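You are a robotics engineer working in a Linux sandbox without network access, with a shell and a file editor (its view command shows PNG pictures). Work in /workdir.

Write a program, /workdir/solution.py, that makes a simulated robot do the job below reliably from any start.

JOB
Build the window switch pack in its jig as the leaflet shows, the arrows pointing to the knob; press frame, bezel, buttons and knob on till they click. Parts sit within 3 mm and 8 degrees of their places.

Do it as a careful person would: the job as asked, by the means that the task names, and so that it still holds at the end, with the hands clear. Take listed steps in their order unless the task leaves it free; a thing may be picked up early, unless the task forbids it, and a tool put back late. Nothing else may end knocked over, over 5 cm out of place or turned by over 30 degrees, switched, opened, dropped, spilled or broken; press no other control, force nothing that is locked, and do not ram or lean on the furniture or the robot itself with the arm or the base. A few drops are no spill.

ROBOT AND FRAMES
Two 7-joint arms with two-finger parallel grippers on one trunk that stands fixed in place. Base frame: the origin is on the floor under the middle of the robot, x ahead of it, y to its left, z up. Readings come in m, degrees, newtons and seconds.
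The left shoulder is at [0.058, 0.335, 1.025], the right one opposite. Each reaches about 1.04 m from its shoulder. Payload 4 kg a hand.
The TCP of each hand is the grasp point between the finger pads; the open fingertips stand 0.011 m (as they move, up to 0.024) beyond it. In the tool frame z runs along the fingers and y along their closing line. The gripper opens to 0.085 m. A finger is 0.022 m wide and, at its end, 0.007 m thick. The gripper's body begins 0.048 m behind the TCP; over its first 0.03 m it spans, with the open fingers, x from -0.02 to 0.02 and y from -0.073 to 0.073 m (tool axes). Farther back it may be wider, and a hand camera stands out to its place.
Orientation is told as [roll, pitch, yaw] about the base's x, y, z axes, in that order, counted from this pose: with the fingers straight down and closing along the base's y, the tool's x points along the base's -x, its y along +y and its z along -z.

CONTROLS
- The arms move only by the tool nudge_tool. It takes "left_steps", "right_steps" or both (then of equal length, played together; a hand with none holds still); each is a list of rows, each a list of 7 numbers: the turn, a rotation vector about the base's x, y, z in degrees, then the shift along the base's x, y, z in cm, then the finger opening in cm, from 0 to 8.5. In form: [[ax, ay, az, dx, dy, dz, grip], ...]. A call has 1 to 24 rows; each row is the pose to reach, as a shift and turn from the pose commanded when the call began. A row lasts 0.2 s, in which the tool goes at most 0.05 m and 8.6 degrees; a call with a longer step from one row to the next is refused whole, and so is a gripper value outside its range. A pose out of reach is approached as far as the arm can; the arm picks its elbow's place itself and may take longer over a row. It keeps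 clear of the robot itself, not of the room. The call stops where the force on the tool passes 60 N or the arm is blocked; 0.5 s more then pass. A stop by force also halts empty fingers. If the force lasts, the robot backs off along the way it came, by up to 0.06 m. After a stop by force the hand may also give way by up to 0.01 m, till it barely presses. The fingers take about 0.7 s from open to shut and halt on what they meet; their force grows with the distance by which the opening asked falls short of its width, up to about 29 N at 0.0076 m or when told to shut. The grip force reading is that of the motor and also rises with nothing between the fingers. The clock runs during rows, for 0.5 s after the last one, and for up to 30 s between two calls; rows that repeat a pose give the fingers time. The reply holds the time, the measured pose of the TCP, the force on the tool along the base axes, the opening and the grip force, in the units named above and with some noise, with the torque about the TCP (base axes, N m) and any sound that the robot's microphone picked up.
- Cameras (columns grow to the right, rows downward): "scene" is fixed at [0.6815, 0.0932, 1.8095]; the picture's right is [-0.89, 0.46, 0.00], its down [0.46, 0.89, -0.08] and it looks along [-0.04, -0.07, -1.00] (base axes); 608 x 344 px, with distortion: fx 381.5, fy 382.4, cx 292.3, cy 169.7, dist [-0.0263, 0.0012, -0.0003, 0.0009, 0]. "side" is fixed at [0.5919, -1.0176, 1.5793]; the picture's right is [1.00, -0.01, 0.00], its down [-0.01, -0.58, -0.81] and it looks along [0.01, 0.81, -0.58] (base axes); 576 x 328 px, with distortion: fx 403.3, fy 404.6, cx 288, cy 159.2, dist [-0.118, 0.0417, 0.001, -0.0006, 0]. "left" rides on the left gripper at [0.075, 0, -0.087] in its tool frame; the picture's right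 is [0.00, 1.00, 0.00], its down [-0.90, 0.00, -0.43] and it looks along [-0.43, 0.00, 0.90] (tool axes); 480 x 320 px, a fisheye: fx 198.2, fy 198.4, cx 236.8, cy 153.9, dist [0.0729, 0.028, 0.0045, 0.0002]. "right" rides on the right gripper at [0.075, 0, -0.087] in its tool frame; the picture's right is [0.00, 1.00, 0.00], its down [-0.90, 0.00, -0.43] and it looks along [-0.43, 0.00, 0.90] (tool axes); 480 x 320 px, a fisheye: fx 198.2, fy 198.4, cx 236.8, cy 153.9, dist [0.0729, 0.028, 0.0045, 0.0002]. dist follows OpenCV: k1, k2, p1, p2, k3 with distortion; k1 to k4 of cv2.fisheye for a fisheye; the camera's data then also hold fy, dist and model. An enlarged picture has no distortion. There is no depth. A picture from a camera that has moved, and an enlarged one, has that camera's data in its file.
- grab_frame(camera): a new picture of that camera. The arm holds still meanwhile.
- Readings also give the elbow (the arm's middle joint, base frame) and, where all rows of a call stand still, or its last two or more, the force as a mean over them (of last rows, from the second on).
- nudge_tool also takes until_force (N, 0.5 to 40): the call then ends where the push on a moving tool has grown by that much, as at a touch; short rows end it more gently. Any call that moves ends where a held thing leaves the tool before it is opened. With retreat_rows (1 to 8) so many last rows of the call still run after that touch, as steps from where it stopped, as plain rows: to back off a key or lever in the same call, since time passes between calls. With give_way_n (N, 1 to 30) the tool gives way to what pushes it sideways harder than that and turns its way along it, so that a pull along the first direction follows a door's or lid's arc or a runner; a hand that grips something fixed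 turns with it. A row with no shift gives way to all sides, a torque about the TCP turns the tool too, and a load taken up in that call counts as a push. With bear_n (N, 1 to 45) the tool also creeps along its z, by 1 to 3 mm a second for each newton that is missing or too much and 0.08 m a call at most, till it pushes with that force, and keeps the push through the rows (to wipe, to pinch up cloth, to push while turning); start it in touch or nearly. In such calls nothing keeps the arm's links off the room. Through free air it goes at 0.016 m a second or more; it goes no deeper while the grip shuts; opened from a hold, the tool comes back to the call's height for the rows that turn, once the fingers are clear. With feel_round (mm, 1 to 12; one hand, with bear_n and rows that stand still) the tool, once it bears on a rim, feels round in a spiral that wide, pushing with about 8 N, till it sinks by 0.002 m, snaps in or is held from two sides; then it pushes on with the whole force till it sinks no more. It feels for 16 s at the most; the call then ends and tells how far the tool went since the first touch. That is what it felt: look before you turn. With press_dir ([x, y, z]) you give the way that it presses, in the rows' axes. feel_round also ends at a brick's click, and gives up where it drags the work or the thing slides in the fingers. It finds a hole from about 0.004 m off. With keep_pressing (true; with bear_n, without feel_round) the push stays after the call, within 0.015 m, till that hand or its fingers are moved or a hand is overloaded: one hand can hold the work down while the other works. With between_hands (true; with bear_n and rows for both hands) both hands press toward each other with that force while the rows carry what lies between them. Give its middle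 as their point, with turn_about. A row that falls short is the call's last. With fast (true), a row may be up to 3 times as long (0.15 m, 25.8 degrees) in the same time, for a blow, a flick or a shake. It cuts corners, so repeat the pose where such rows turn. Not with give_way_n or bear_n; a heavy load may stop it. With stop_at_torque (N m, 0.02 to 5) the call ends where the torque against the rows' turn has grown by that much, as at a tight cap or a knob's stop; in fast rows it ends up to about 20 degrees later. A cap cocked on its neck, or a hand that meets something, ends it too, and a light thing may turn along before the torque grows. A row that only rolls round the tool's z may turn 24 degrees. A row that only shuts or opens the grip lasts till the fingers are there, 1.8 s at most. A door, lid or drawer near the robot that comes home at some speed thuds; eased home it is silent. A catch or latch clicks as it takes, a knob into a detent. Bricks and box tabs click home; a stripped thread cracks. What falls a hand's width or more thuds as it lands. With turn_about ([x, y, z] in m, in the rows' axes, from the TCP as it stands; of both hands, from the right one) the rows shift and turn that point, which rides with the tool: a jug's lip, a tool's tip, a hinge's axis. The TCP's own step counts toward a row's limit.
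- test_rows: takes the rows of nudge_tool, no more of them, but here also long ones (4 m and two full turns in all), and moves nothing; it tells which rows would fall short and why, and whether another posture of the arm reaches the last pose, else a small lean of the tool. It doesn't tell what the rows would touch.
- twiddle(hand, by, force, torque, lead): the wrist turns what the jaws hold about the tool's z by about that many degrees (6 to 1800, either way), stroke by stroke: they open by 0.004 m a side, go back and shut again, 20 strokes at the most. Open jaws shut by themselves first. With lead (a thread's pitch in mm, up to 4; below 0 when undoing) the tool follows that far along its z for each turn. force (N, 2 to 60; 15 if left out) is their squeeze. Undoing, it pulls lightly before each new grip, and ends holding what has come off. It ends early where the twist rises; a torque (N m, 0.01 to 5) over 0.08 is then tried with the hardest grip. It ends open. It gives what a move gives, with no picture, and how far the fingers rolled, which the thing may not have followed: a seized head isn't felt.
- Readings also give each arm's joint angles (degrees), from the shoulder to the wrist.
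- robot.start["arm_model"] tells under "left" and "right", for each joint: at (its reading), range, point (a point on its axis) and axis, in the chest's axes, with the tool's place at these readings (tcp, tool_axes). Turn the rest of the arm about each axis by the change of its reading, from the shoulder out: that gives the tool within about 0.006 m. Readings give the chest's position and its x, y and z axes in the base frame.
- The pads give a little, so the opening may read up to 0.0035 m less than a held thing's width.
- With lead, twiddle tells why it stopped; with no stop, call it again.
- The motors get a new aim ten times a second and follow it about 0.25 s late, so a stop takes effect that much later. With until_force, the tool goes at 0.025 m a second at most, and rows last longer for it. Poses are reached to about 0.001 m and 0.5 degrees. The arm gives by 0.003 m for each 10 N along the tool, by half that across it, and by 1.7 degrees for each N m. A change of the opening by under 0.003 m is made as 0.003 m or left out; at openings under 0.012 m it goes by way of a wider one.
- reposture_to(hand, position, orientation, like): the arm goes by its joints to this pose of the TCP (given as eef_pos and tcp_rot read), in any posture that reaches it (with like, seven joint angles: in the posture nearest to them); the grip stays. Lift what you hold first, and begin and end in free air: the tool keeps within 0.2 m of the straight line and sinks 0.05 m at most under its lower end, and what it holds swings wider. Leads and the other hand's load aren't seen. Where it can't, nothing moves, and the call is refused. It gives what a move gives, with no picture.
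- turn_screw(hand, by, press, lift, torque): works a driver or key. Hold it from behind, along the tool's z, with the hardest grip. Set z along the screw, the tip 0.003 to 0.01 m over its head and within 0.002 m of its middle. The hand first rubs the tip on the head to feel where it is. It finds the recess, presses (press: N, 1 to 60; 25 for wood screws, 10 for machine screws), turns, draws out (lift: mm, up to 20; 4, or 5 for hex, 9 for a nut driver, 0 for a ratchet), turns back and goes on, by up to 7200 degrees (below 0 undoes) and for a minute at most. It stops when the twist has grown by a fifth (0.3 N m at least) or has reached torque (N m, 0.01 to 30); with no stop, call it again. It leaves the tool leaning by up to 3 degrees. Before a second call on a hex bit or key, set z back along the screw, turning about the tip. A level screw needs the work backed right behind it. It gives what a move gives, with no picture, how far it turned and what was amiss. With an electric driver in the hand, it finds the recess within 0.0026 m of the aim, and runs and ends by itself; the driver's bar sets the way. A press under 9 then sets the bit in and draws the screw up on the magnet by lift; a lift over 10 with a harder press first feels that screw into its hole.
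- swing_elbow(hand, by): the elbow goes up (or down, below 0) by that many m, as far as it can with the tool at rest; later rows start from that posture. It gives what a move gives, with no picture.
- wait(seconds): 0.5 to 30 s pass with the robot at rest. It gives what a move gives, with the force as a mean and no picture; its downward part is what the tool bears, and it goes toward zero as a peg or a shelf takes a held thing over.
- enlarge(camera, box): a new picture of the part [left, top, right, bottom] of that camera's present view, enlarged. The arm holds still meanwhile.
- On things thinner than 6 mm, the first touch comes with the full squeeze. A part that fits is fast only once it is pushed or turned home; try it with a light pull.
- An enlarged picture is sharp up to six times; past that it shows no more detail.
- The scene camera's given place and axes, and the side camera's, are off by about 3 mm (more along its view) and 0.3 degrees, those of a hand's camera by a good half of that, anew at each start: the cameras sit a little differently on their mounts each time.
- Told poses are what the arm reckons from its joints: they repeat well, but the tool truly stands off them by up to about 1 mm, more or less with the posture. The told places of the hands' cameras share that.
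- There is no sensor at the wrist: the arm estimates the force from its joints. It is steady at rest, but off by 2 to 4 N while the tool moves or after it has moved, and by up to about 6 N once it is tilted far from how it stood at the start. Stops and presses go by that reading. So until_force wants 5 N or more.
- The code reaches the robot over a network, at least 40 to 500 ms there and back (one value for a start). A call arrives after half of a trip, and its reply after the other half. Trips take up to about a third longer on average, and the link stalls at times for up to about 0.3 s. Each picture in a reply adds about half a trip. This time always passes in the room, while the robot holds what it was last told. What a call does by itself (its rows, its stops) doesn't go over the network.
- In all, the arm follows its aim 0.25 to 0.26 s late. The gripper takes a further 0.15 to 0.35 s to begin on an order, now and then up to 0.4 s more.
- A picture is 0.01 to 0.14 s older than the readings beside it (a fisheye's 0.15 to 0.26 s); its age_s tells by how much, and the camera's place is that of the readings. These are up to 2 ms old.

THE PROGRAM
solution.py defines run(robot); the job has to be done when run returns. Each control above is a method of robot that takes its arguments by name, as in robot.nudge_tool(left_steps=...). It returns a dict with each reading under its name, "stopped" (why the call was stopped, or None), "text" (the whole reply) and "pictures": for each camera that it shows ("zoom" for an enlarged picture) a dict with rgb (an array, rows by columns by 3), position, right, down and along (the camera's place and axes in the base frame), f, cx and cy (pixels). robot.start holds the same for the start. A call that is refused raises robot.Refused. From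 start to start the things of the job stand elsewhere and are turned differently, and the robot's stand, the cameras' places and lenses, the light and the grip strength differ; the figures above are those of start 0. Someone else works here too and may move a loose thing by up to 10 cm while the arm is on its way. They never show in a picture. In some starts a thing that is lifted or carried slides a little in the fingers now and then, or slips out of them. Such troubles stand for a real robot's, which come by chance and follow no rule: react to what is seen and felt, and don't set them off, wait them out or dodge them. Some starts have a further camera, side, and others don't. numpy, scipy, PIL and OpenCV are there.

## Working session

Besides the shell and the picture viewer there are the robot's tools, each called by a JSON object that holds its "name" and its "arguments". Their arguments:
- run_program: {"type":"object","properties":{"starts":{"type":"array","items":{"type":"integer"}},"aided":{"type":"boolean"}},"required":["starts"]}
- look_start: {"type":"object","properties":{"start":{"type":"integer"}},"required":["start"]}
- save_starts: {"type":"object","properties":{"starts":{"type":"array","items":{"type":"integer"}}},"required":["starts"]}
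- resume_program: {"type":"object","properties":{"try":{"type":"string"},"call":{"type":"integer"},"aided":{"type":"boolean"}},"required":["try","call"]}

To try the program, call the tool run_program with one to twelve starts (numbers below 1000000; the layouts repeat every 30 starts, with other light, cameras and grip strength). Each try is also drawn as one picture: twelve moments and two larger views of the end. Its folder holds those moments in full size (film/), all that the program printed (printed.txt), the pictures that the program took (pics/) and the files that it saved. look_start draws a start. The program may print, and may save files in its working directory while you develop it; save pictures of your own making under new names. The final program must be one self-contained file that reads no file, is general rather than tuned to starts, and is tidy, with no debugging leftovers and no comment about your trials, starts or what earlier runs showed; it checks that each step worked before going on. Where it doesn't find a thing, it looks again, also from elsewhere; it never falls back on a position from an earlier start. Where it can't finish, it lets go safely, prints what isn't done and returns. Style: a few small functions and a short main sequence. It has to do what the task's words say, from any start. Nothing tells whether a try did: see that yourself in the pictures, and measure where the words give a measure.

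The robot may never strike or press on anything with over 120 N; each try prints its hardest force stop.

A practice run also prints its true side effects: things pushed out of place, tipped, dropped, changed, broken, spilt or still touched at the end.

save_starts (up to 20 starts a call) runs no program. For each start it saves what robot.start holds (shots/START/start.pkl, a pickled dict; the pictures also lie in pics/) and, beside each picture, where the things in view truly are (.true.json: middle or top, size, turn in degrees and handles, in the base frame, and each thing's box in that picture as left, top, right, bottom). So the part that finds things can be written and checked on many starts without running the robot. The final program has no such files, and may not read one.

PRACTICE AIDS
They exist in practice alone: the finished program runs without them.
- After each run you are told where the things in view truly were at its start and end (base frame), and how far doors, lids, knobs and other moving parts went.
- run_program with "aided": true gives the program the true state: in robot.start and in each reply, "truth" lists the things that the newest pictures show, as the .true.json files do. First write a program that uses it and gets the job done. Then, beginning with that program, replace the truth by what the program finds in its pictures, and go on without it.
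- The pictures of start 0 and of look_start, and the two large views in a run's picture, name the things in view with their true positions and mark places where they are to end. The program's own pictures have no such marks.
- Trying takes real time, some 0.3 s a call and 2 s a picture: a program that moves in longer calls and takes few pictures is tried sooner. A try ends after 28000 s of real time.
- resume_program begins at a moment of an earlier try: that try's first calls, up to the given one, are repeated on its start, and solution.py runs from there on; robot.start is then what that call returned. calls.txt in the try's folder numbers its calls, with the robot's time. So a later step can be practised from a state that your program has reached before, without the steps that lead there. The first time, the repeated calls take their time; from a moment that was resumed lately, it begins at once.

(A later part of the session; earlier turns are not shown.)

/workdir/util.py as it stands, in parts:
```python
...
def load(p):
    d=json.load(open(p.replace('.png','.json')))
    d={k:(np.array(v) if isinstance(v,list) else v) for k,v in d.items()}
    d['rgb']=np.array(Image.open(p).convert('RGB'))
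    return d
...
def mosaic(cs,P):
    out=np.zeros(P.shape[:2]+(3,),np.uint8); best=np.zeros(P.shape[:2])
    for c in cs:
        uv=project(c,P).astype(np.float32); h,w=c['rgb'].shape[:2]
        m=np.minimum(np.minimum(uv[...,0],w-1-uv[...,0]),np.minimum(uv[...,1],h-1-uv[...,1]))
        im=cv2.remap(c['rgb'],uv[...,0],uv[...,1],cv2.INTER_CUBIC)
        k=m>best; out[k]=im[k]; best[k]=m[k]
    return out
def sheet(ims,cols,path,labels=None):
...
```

{"name": "run_program", "arguments": {"starts": [1,2,5,7,11,12,17,28]}}

```text
start 1: the program ran to its end; ended at 22 s after 13 calls; force stops 0; side effects: none; picture: runs/008_start1/film.png
truly, at the start (base frame, m): black base shell middle [0.86, 0.155, 0.734], turned -81.0 degrees; green circuit board middle [0.747, 0.243, 0.74], turned -93.0 degrees; grey keypad middle [0.668, 0.248, 0.737], turned -93.0 degrees; yellow pusher middle [0.563, 0.264, 0.736], turned -89.0 degrees; yellow pusher middle [0.564, 0.234, 0.736], turned -89.0 degrees; yellow pusher middle [0.565, 0.204, 0.736], turned -89.0 degrees; yellow pusher middle [0.566, 0.174, 0.736], turned -89.0 degrees; yellow pusher middle [0.566, 0.144, 0.736], turned -89.0 degrees; yellow pusher middle [0.567, 0.114, 0.736], turned -89.0 degrees; white guide frame middle [0.703, -0.19, 0.741], turned -95.0 degrees; silver bezel middle [0.847, -0.18, 0.726], turned -92.0 degrees; red lock button middle [0.648, -0.073, 0.73], turned -57.0 degrees; green unlock button middle [0.631, -0.143, 0.73], turned -135.0 degrees; black window button middle [0.611, 0.084, 0.73], turned -79.0 degrees; black window button middle [0.691, -0.079, 0.73], turned -91.0 degrees; black window button middle [0.59, -0.036, 0.73], turned -125.0 degrees
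truly, at the end (base frame, m): black base shell middle [0.86, 0.155, 0.734], turned -81.0 degrees; green circuit board middle [0.747, 0.243, 0.74], turned -93.0 degrees; grey keypad middle [0.668, 0.248, 0.737], turned -93.0 degrees; yellow pusher middle [0.563, 0.264, 0.736], turned -89.0 degrees; yellow pusher middle [0.564, 0.234, 0.736], turned -89.0 degrees; yellow pusher middle [0.565, 0.204, 0.736], turned -89.0 degrees; yellow pusher middle [0.566, 0.174, 0.736], turned -89.0 degrees; yellow pusher middle [0.566, 0.144, 0.736], turned -89.0 degrees; yellow pusher middle [0.567, 0.114, 0.736], turned -89.0 degrees; white guide frame middle [0.703, -0.19, 0.741], turned -95.0 degrees; silver bezel middle [0.847, -0.18, 0.726], turned -92.0 degrees; red lock button middle [0.648, -0.073, 0.73], turned -57.0 degrees; green unlock button middle [0.631, -0.143, 0.73], turned -135.0 degrees; black window button middle [0.611, 0.084, 0.73], turned -79.0 degrees; black window button middle [0.691, -0.079, 0.73], turned -91.0 degrees; black window button middle [0.59, -0.036, 0.73], turned -125.0 degrees

start 2: the program ran to its end; ended at 17 s after 11 calls; force stops 0; side effects: none; picture: runs/008_start2/film.png
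truly, at the start (base frame, m): black base shell middle [0.818, 0.255, 0.734], turned -92.0 degrees; green circuit board middle [0.747, 0.303, 0.74], turned -83.0 degrees; grey keypad middle [0.667, 0.294, 0.737], turned -83.0 degrees; yellow pusher middle [0.571, 0.348, 0.736], turned -97.0 degrees; yellow pusher middle [0.567, 0.318, 0.736], turned -97.0 degrees; yellow pusher middle [0.563, 0.289, 0.736], turned -97.0 degrees; yellow pusher middle [0.559, 0.259, 0.736], turned -97.0 degrees; yellow pusher middle [0.556, 0.229, 0.736], turned -97.0 degrees; yellow pusher middle [0.552, 0.199, 0.736], turned -97.0 degrees; white guide frame middle [0.674, -0.198, 0.741], turned -81.0 degrees; silver bezel middle [0.845, -0.171, 0.726], turned -67.0 degrees; red lock button middle [0.65, -0.068, 0.73], turned -58.0 degrees; green unlock button middle [0.609, -0.21, 0.73], turned -74.0 degrees; black window button middle [0.623, 0.146, 0.73], turned -75.0 degrees; black window button middle [0.647, 0.1, 0.73], turned -82.0 degrees; black window button middle [0.657, -0.02, 0.73], turned -123.0 degrees
truly, at the end (base frame, m): black base shell middle [0.818, 0.255, 0.734], turned -92.0 degrees; green circuit board middle [0.747, 0.303, 0.74], turned -83.0 degrees; grey keypad middle [0.667, 0.294, 0.737], turned -83.0 degrees; yellow pusher middle [0.563, 0.289, 0.736], turned -97.0 degrees; yellow pusher middle [0.559, 0.259, 0.736], turned -97.0 degrees; yellow pusher middle [0.556, 0.229, 0.736], turned -97.0 degrees; yellow pusher middle [0.552, 0.199, 0.736], turned -97.0 degrees; white guide frame middle [0.674, -0.198, 0.741], turned -81.0 degrees; silver bezel middle [0.845, -0.171, 0.726], turned -67.0 degrees; red lock button middle [0.65, -0.068,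 0.73], turned -58.0 degrees; green unlock button middle [0.609, -0.21, 0.73], turned -74.0 degrees; black window button middle [0.623, 0.146, 0.73], turned -75.0 degrees; black window button middle [0.647, 0.1, 0.73], turned -82.0 degrees; black window button middle [0.657, -0.02, 0.73], turned -123.0 degrees; black window button middle [0.574, -0.108, 0.73], turned -71.0 degrees; round mirror knob middle [0.546, -0.195, 0.728], turned -75.0 degrees

start 5: the program ran to its end; ended at 17 s after 9 calls; force stops 0; side effects: none; picture: runs/008_start5/film.png
truly, at the start (base frame, m): black base shell middle [0.865, 0.281, 0.734], turned -84.0 degrees; green circuit board middle [0.74, 0.252, 0.74], turned -92.0 degrees; grey keypad middle [0.66, 0.256, 0.737], turned -92.0 degrees; yellow pusher middle [0.551, 0.288, 0.736], turned -70.0 degrees; yellow pusher middle [0.561, 0.259, 0.736], turned -70.0 degrees; yellow pusher middle [0.571, 0.231, 0.736], turned -70.0 degrees; yellow pusher middle [0.581, 0.203, 0.736], turned -70.0 degrees; yellow pusher middle [0.591, 0.175, 0.736], turned -70.0 degrees; yellow pusher middle [0.601, 0.146, 0.736], turned -70.0 degrees; white guide frame middle [0.698, -0.174, 0.741], turned -92.0 degrees; silver bezel middle [0.81, -0.182, 0.726], turned -64.0 degrees; red lock button middle [0.546, -0.029, 0.73], turned -81.0 degrees; green unlock button middle [0.561, -0.091, 0.73], turned -69.0 degrees; black window button middle [0.666, -0.012, 0.73], turned -90.0 degrees; black window button middle [0.643, 0.055, 0.73], turned -90.0 degrees; black window button middle [0.576, 0.057, 0.73], turned -78.0 degrees
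truly, at the end (base frame, m): black base shell middle [0.865, 0.281, 0.734], turned -84.0 degrees; green circuit board middle [0.74, 0.252, 0.74], turned -92.0 degrees; grey keypad middle [0.66, 0.256, 0.737], turned -92.0 degrees; yellow pusher middle [0.551, 0.288, 0.736], turned -70.0 degrees; yellow pusher middle [0.561, 0.259, 0.736], turned -70.0 degrees; yellow pusher middle [0.571, 0.231, 0.736], turned -70.0 degrees; yellow pusher middle [0.581, 0.203, 0.736], turned -70.0 degrees; yellow pusher middle [0.591, 0.175, 0.736], turned -70.0 degrees; yellow pusher middle [0.601, 0.146, 0.736], turned -70.0 degrees; white guide frame middle [0.698, -0.174, 0.741], turned -92.0 degrees; silver bezel middle [0.81, -0.182, 0.726], turned -64.0 degrees; red lock button middle [0.546, -0.029, 0.73], turned -81.0 degrees; green unlock button middle [0.561, -0.091, 0.73], turned -69.0 degrees; black window button middle [0.666, -0.012, 0.73], turned -90.0 degrees; black window button middle [0.643, 0.055, 0.73], turned -90.0 degrees; black window button middle [0.576, 0.057, 0.73], turned -78.0 degrees

start 7: the program ran to its end; ended at 14 s after 12 calls; force stops 0; side effects: none; picture: runs/008_start7/film.png
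truly, at the start (base frame, m): black base shell middle [0.81, 0.298, 0.734], turned -91.0 degrees; green circuit board middle [0.732, 0.262, 0.74], turned -87.0 degrees; grey keypad middle [0.652, 0.259, 0.737], turned -87.0 degrees; yellow pusher middle [0.543, 0.309, 0.736], turned -85.0 degrees; yellow pusher middle [0.546, 0.28, 0.736], turned -85.0 degrees; yellow pusher middle [0.548, 0.25, 0.736], turned -85.0 degrees; yellow pusher middle [0.551, 0.22, 0.736], turned -85.0 degrees; yellow pusher middle [0.553, 0.19, 0.736], turned -85.0 degrees; yellow pusher middle [0.556, 0.16, 0.736], turned -85.0 degrees; white guide frame middle [0.682, -0.2, 0.741], turned -97.0 degrees; silver bezel middle [0.827, -0.088, 0.726], turned -77.0 degrees; red lock button middle [0.652, -0.078, 0.73], turned -71.0 degrees; green unlock button middle [0.611, -0.192, 0.73], turned -114.0 degrees; black window button middle [0.666, 0.115, 0.73], turned -95.0 degrees; black window button middle [0.574, 0.112, 0.73], turned -105.0 degrees; black window button middle [0.649, 0.06, 0.73], turned -99.0 degrees
truly, at the end (base frame, m): black base shell middle [0.81, 0.298, 0.734], turned -91.0 degrees; green circuit board middle [0.732, 0.262, 0.74], turned -87.0 degrees; grey keypad middle [0.652, 0.259, 0.737], turned -87.0 degrees; yellow pusher middle [0.546, 0.28, 0.736], turned -85.0 degrees; yellow pusher middle [0.548, 0.25, 0.736], turned -85.0 degrees; yellow pusher middle [0.551, 0.22, 0.736], turned -85.0 degrees; yellow pusher middle [0.553, 0.19, 0.736], turned -85.0 degrees; yellow pusher middle [0.556, 0.16, 0.736], turned -85.0 degrees; white guide frame middle [0.682, -0.2, 0.741], turned -97.0 degrees; silver bezel middle [0.827, -0.088, 0.726], turned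 -77.0 degrees; red lock button middle [0.652, -0.078, 0.73], turned -71.0 degrees; green unlock button middle [0.611, -0.192, 0.73], turned -114.0 degrees; black window button middle [0.666, 0.115, 0.73], turned -95.0 degrees; black window button middle [0.574, 0.112, 0.73], turned -105.0 degrees; black window button middle [0.649, 0.06, 0.73], turned -99.0 degrees; black window button middle [0.658, -0.015, 0.73], turned -106.0 degrees

start 11: the program ran to its end; ended at 14 s after 11 calls; force stops 0; side effects: none; picture: runs/008_start11/film.png
truly, at the start (base frame, m): black base shell middle [0.835, 0.199, 0.734], turned -74.0 degrees; green circuit board middle [0.741, 0.298, 0.74], turned -81.0 degrees; grey keypad middle [0.662, 0.286, 0.737], turned -81.0 degrees; yellow pusher middle [0.553, 0.34, 0.736], turned -95.0 degrees; yellow pusher middle [0.551, 0.31, 0.736], turned -95.0 degrees; yellow pusher middle [0.548, 0.28, 0.736], turned -95.0 degrees; yellow pusher middle [0.546, 0.25, 0.736], turned -95.0 degrees; yellow pusher middle [0.543, 0.22, 0.736], turned -95.0 degrees; yellow pusher middle [0.541, 0.19, 0.736], turned -95.0 degrees; white guide frame middle [0.674, -0.171, 0.741], turned -95.0 degrees; silver bezel middle [0.861, -0.192, 0.726], turned -72.0 degrees; red lock button middle [0.561, -0.077, 0.73], turned -100.0 degrees; green unlock button middle [0.566, -0.225, 0.73], turned -106.0 degrees; black window button middle [0.639, 0.078, 0.73], turned -96.0 degrees; black window button middle [0.555, 0.07, 0.73], turned -103.0 degrees; black window button middle [0.61, -0.004, 0.73], turned -110.0 degrees
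truly, at the end (base frame, m): black base shell middle [0.835, 0.199, 0.734], turned -74.0 degrees; green circuit board middle [0.741, 0.298, 0.74], turned -81.0 degrees; grey keypad middle [0.662, 0.286, 0.737], turned -81.0 degrees; yellow pusher middle [0.548, 0.28, 0.736], turned -95.0 degrees; yellow pusher middle [0.546, 0.25, 0.736], turned -95.0 degrees; yellow pusher middle [0.543, 0.22, 0.736], turned -95.0 degrees; yellow pusher middle [0.541, 0.19, 0.736], turned -95.0 degrees; white guide frame middle [0.674, -0.171, 0.741], turned -95.0 degrees; silver bezel middle [0.861, -0.192, 0.726], turned -72.0 degrees; red lock button middle [0.561, -0.077, 0.73], turned -100.0 degrees; green unlock button middle [0.566, -0.225, 0.73], turned -106.0 degrees; black window button middle [0.639, 0.078, 0.73], turned -96.0 degrees; black window button middle [0.555, 0.07, 0.73], turned -103.0 degrees; black window button middle [0.61, -0.004, 0.73], turned -110.0 degrees; black window button middle [0.614, -0.079, 0.73], turned -72.0 degrees; round mirror knob middle [0.546, -0.149, 0.728], turned -101.0 degrees

start 12: the program ran to its end; ended at 14 s after 10 calls; force stops 0; side effects: none; picture: runs/008_start12/film.png
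truly, at the start (base frame, m): black base shell middle [0.811, 0.184, 0.734], turned -94.0 degrees; green circuit board middle [0.734, 0.292, 0.74], turned -94.0 degrees; grey keypad middle [0.654, 0.298, 0.737], turned -94.0 degrees; yellow pusher middle [0.547, 0.225, 0.736], turned -87.0 degrees; yellow pusher middle [0.548, 0.195, 0.736], turned -87.0 degrees; yellow pusher middle [0.549, 0.165, 0.736], turned -87.0 degrees; yellow pusher middle [0.551, 0.135, 0.736], turned -87.0 degrees; yellow pusher middle [0.552, 0.105, 0.736], turned -87.0 degrees; yellow pusher middle [0.554, 0.075, 0.736], turned -87.0 degrees; white guide frame middle [0.704, -0.179, 0.741], turned -81.0 degrees; silver bezel middle [0.815, -0.14, 0.726], turned -92.0 degrees; red lock button middle [0.59, -0.158, 0.73], turned -116.0 degrees; green unlock button middle [0.559, -0.11, 0.73], turned -89.0 degrees; black window button middle [0.626, 0.084, 0.73], turned -119.0 degrees; black window button middle [0.637, 0.024, 0.73], turned -101.0 degrees; black window button middle [0.578, -0.032, 0.73], turned -108.0 degrees
truly, at the end (base frame, m): black base shell middle [0.811, 0.184, 0.734], turned -94.0 degrees; green circuit board middle [0.734, 0.292, 0.74], turned -94.0 degrees; grey keypad middle [0.654, 0.298, 0.737], turned -94.0 degrees; yellow pusher middle [0.547, 0.225, 0.736], turned -87.0 degrees; yellow pusher middle [0.548, 0.195, 0.736], turned -87.0 degrees; yellow pusher middle [0.549, 0.165, 0.736], turned -87.0 degrees; yellow pusher middle [0.551, 0.135, 0.736], turned -87.0 degrees; yellow pusher middle [0.552, 0.105, 0.736], turned -87.0 degrees; yellow pusher middle [0.554, 0.075, 0.736], turned -87.0 degrees; white guide frame middle [0.704, -0.179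, 0.741], turned -81.0 degrees; silver bezel middle [0.815, -0.14, 0.726], turned -92.0 degrees; red lock button middle [0.59, -0.158, 0.73], turned -116.0 degrees; green unlock button middle [0.559, -0.11, 0.73], turned -89.0 degrees; black window button middle [0.626, 0.084, 0.73], turned -119.0 degrees; black window button middle [0.637, 0.024, 0.73], turned -101.0 degrees; black window button middle [0.578, -0.032, 0.73], turned -108.0 degrees

start 17: the program ran to its end; ended at 14 s after 13 calls; force stops 0; side effects: none; picture: runs/008_start17/film.png
truly, at the start (base frame, m): black base shell middle [0.836, 0.135, 0.734], turned -70.0 degrees; green circuit board middle [0.727, 0.225, 0.74], turned -86.0 degrees; grey keypad middle [0.647, 0.22, 0.737], turned -86.0 degrees; yellow pusher middle [0.58, 0.318, 0.736], turned -91.0 degrees; yellow pusher middle [0.579, 0.288, 0.736], turned -91.0 degrees; yellow pusher middle [0.578, 0.258, 0.736], turned -91.0 degrees; yellow pusher middle [0.578, 0.228, 0.736], turned -91.0 degrees; yellow pusher middle [0.577, 0.198, 0.736], turned -91.0 degrees; yellow pusher middle [0.576, 0.168, 0.736], turned -91.0 degrees; white guide frame middle [0.706, -0.183, 0.741], turned -98.0 degrees; silver bezel middle [0.861, -0.137, 0.726], turned -88.0 degrees; red lock button middle [0.609, -0.124, 0.73], turned -94.0 degrees; green unlock button middle [0.599, -0.2, 0.73], turned -106.0 degrees; black window button middle [0.643, 0.121, 0.73], turned -106.0 degrees; black window button middle [0.572, 0.114, 0.73], turned -69.0 degrees; black window button middle [0.547, 0.032, 0.73], turned -94.0 degrees
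truly, at the end (base frame, m): black base shell middle [0.836, 0.135, 0.734], turned -70.0 degrees; green circuit board middle [0.727, 0.225, 0.74], turned -86.0 degrees; grey keypad middle [0.647, 0.22, 0.737], turned -86.0 degrees; yellow pusher middle [0.579, 0.288, 0.736], turned -91.0 degrees; yellow pusher middle [0.578, 0.258, 0.736], turned -91.0 degrees; yellow pusher middle [0.578, 0.228, 0.736], turned -91.0 degrees; yellow pusher middle [0.577, 0.198, 0.736], turned -91.0 degrees; yellow pusher middle [0.576, 0.168, 0.736], turned -91.0 degrees; white guide frame middle [0.706, -0.183, 0.741], turned -98.0 degrees; silver bezel middle [0.861, -0.137, 0.726], turned -88.0 degrees; red lock button middle [0.609, -0.124, 0.73], turned -94.0 degrees; green unlock button middle [0.599, -0.2, 0.73], turned -106.0 degrees; black window button middle [0.643, 0.121, 0.73], turned -106.0 degrees; black window button middle [0.572, 0.114, 0.73], turned -69.0 degrees; black window button middle [0.547, 0.032, 0.73], turned -94.0 degrees; black window button middle [0.622, -0.077, 0.73], turned -54.0 degrees

start 28: the program ran to its end; ended at 15 s after 10 calls; force stops 0; side effects: none; picture: runs/008_start28/film.png
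truly, at the start (base frame, m): black base shell middle [0.842, 0.228, 0.734], turned -90.0 degrees; green circuit board middle [0.755, 0.241, 0.74], turned -85.0 degrees; grey keypad middle [0.676, 0.235, 0.737], turned -85.0 degrees; yellow pusher middle [0.614, 0.273, 0.736], turned -119.0 degrees; yellow pusher middle [0.6, 0.247, 0.736], turned -119.0 degrees; yellow pusher middle [0.586, 0.221, 0.736], turned -119.0 degrees; yellow pusher middle [0.571, 0.194, 0.736], turned -119.0 degrees; yellow pusher middle [0.557, 0.168, 0.736], turned -119.0 degrees; yellow pusher middle [0.543, 0.142, 0.736], turned -119.0 degrees; white guide frame middle [0.711, -0.196, 0.741], turned -89.0 degrees; silver bezel middle [0.825, -0.165, 0.726], turned -101.0 degrees; red lock button middle [0.642, -0.188, 0.73], turned -76.0 degrees; green unlock button middle [0.596, -0.215, 0.73], turned -63.0 degrees; black window button middle [0.556, 0.071, 0.73], turned -85.0 degrees; black window button middle [0.62, 0.081, 0.73], turned -102.0 degrees; black window button middle [0.575, 0.001, 0.73], turned -105.0 degrees
truly, at the end (base frame, m): black base shell middle [0.842, 0.228, 0.734], turned -90.0 degrees; green circuit board middle [0.755, 0.241, 0.74], turned -85.0 degrees; grey keypad middle [0.676, 0.235, 0.737], turned -85.0 degrees; yellow pusher middle [0.614, 0.273, 0.736], turned -119.0 degrees; yellow pusher middle [0.6, 0.247, 0.736], turned -119.0 degrees; yellow pusher middle [0.586, 0.221, 0.736], turned -119.0 degrees; yellow pusher middle [0.571, 0.194, 0.736], turned -119.0 degrees; yellow pusher middle [0.557, 0.168, 0.736], turned -119.0 degrees; yellow pusher middle [0.543, 0.142, 0.736], turned -119.0 degrees; white guide frame middle [0.711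, -0.196, 0.741], turned -89.0 degrees; silver bezel middle [0.825, -0.165, 0.726], turned -101.0 degrees; red lock button middle [0.642, -0.188, 0.73], turned -76.0 degrees; green unlock button middle [0.596, -0.215, 0.73], turned -63.0 degrees; black window button middle [0.556, 0.071, 0.73], turned -85.0 degrees; black window button middle [0.62, 0.081, 0.73], turned -102.0 degrees; black window button middle [0.575, 0.001, 0.73], turned -105.0 degrees
```

```bash
cd /workdir; python3 - <<'E'
from util import *
ims=[];lv=[]
for d in sorted(glob.glob('runs/*'))[-8:]:
    C=[load(f) for f in sorted(glob.glob(d+'/pics/*zoom.png'))]
    y,x=np.meshgrid(np.arange(.44,-.36,-.0017),np.arange(1.1,.46,-.0017))
    ims.append(mosaic(C,np.stack([x,y,0*x+.73],-1))); print(d,len(C))
    lv.append(cv2.resize(C[-1]['rgb'],(471,267)))
sheet(ims+lv,4,'my/a.png')
E
```

```text
runs/008_start1 10
runs/008_start11 8
runs/008_start12 7
runs/008_start17 10
runs/008_start2 8
runs/008_start28 7
runs/008_start5 6
runs/008_start7 9
```

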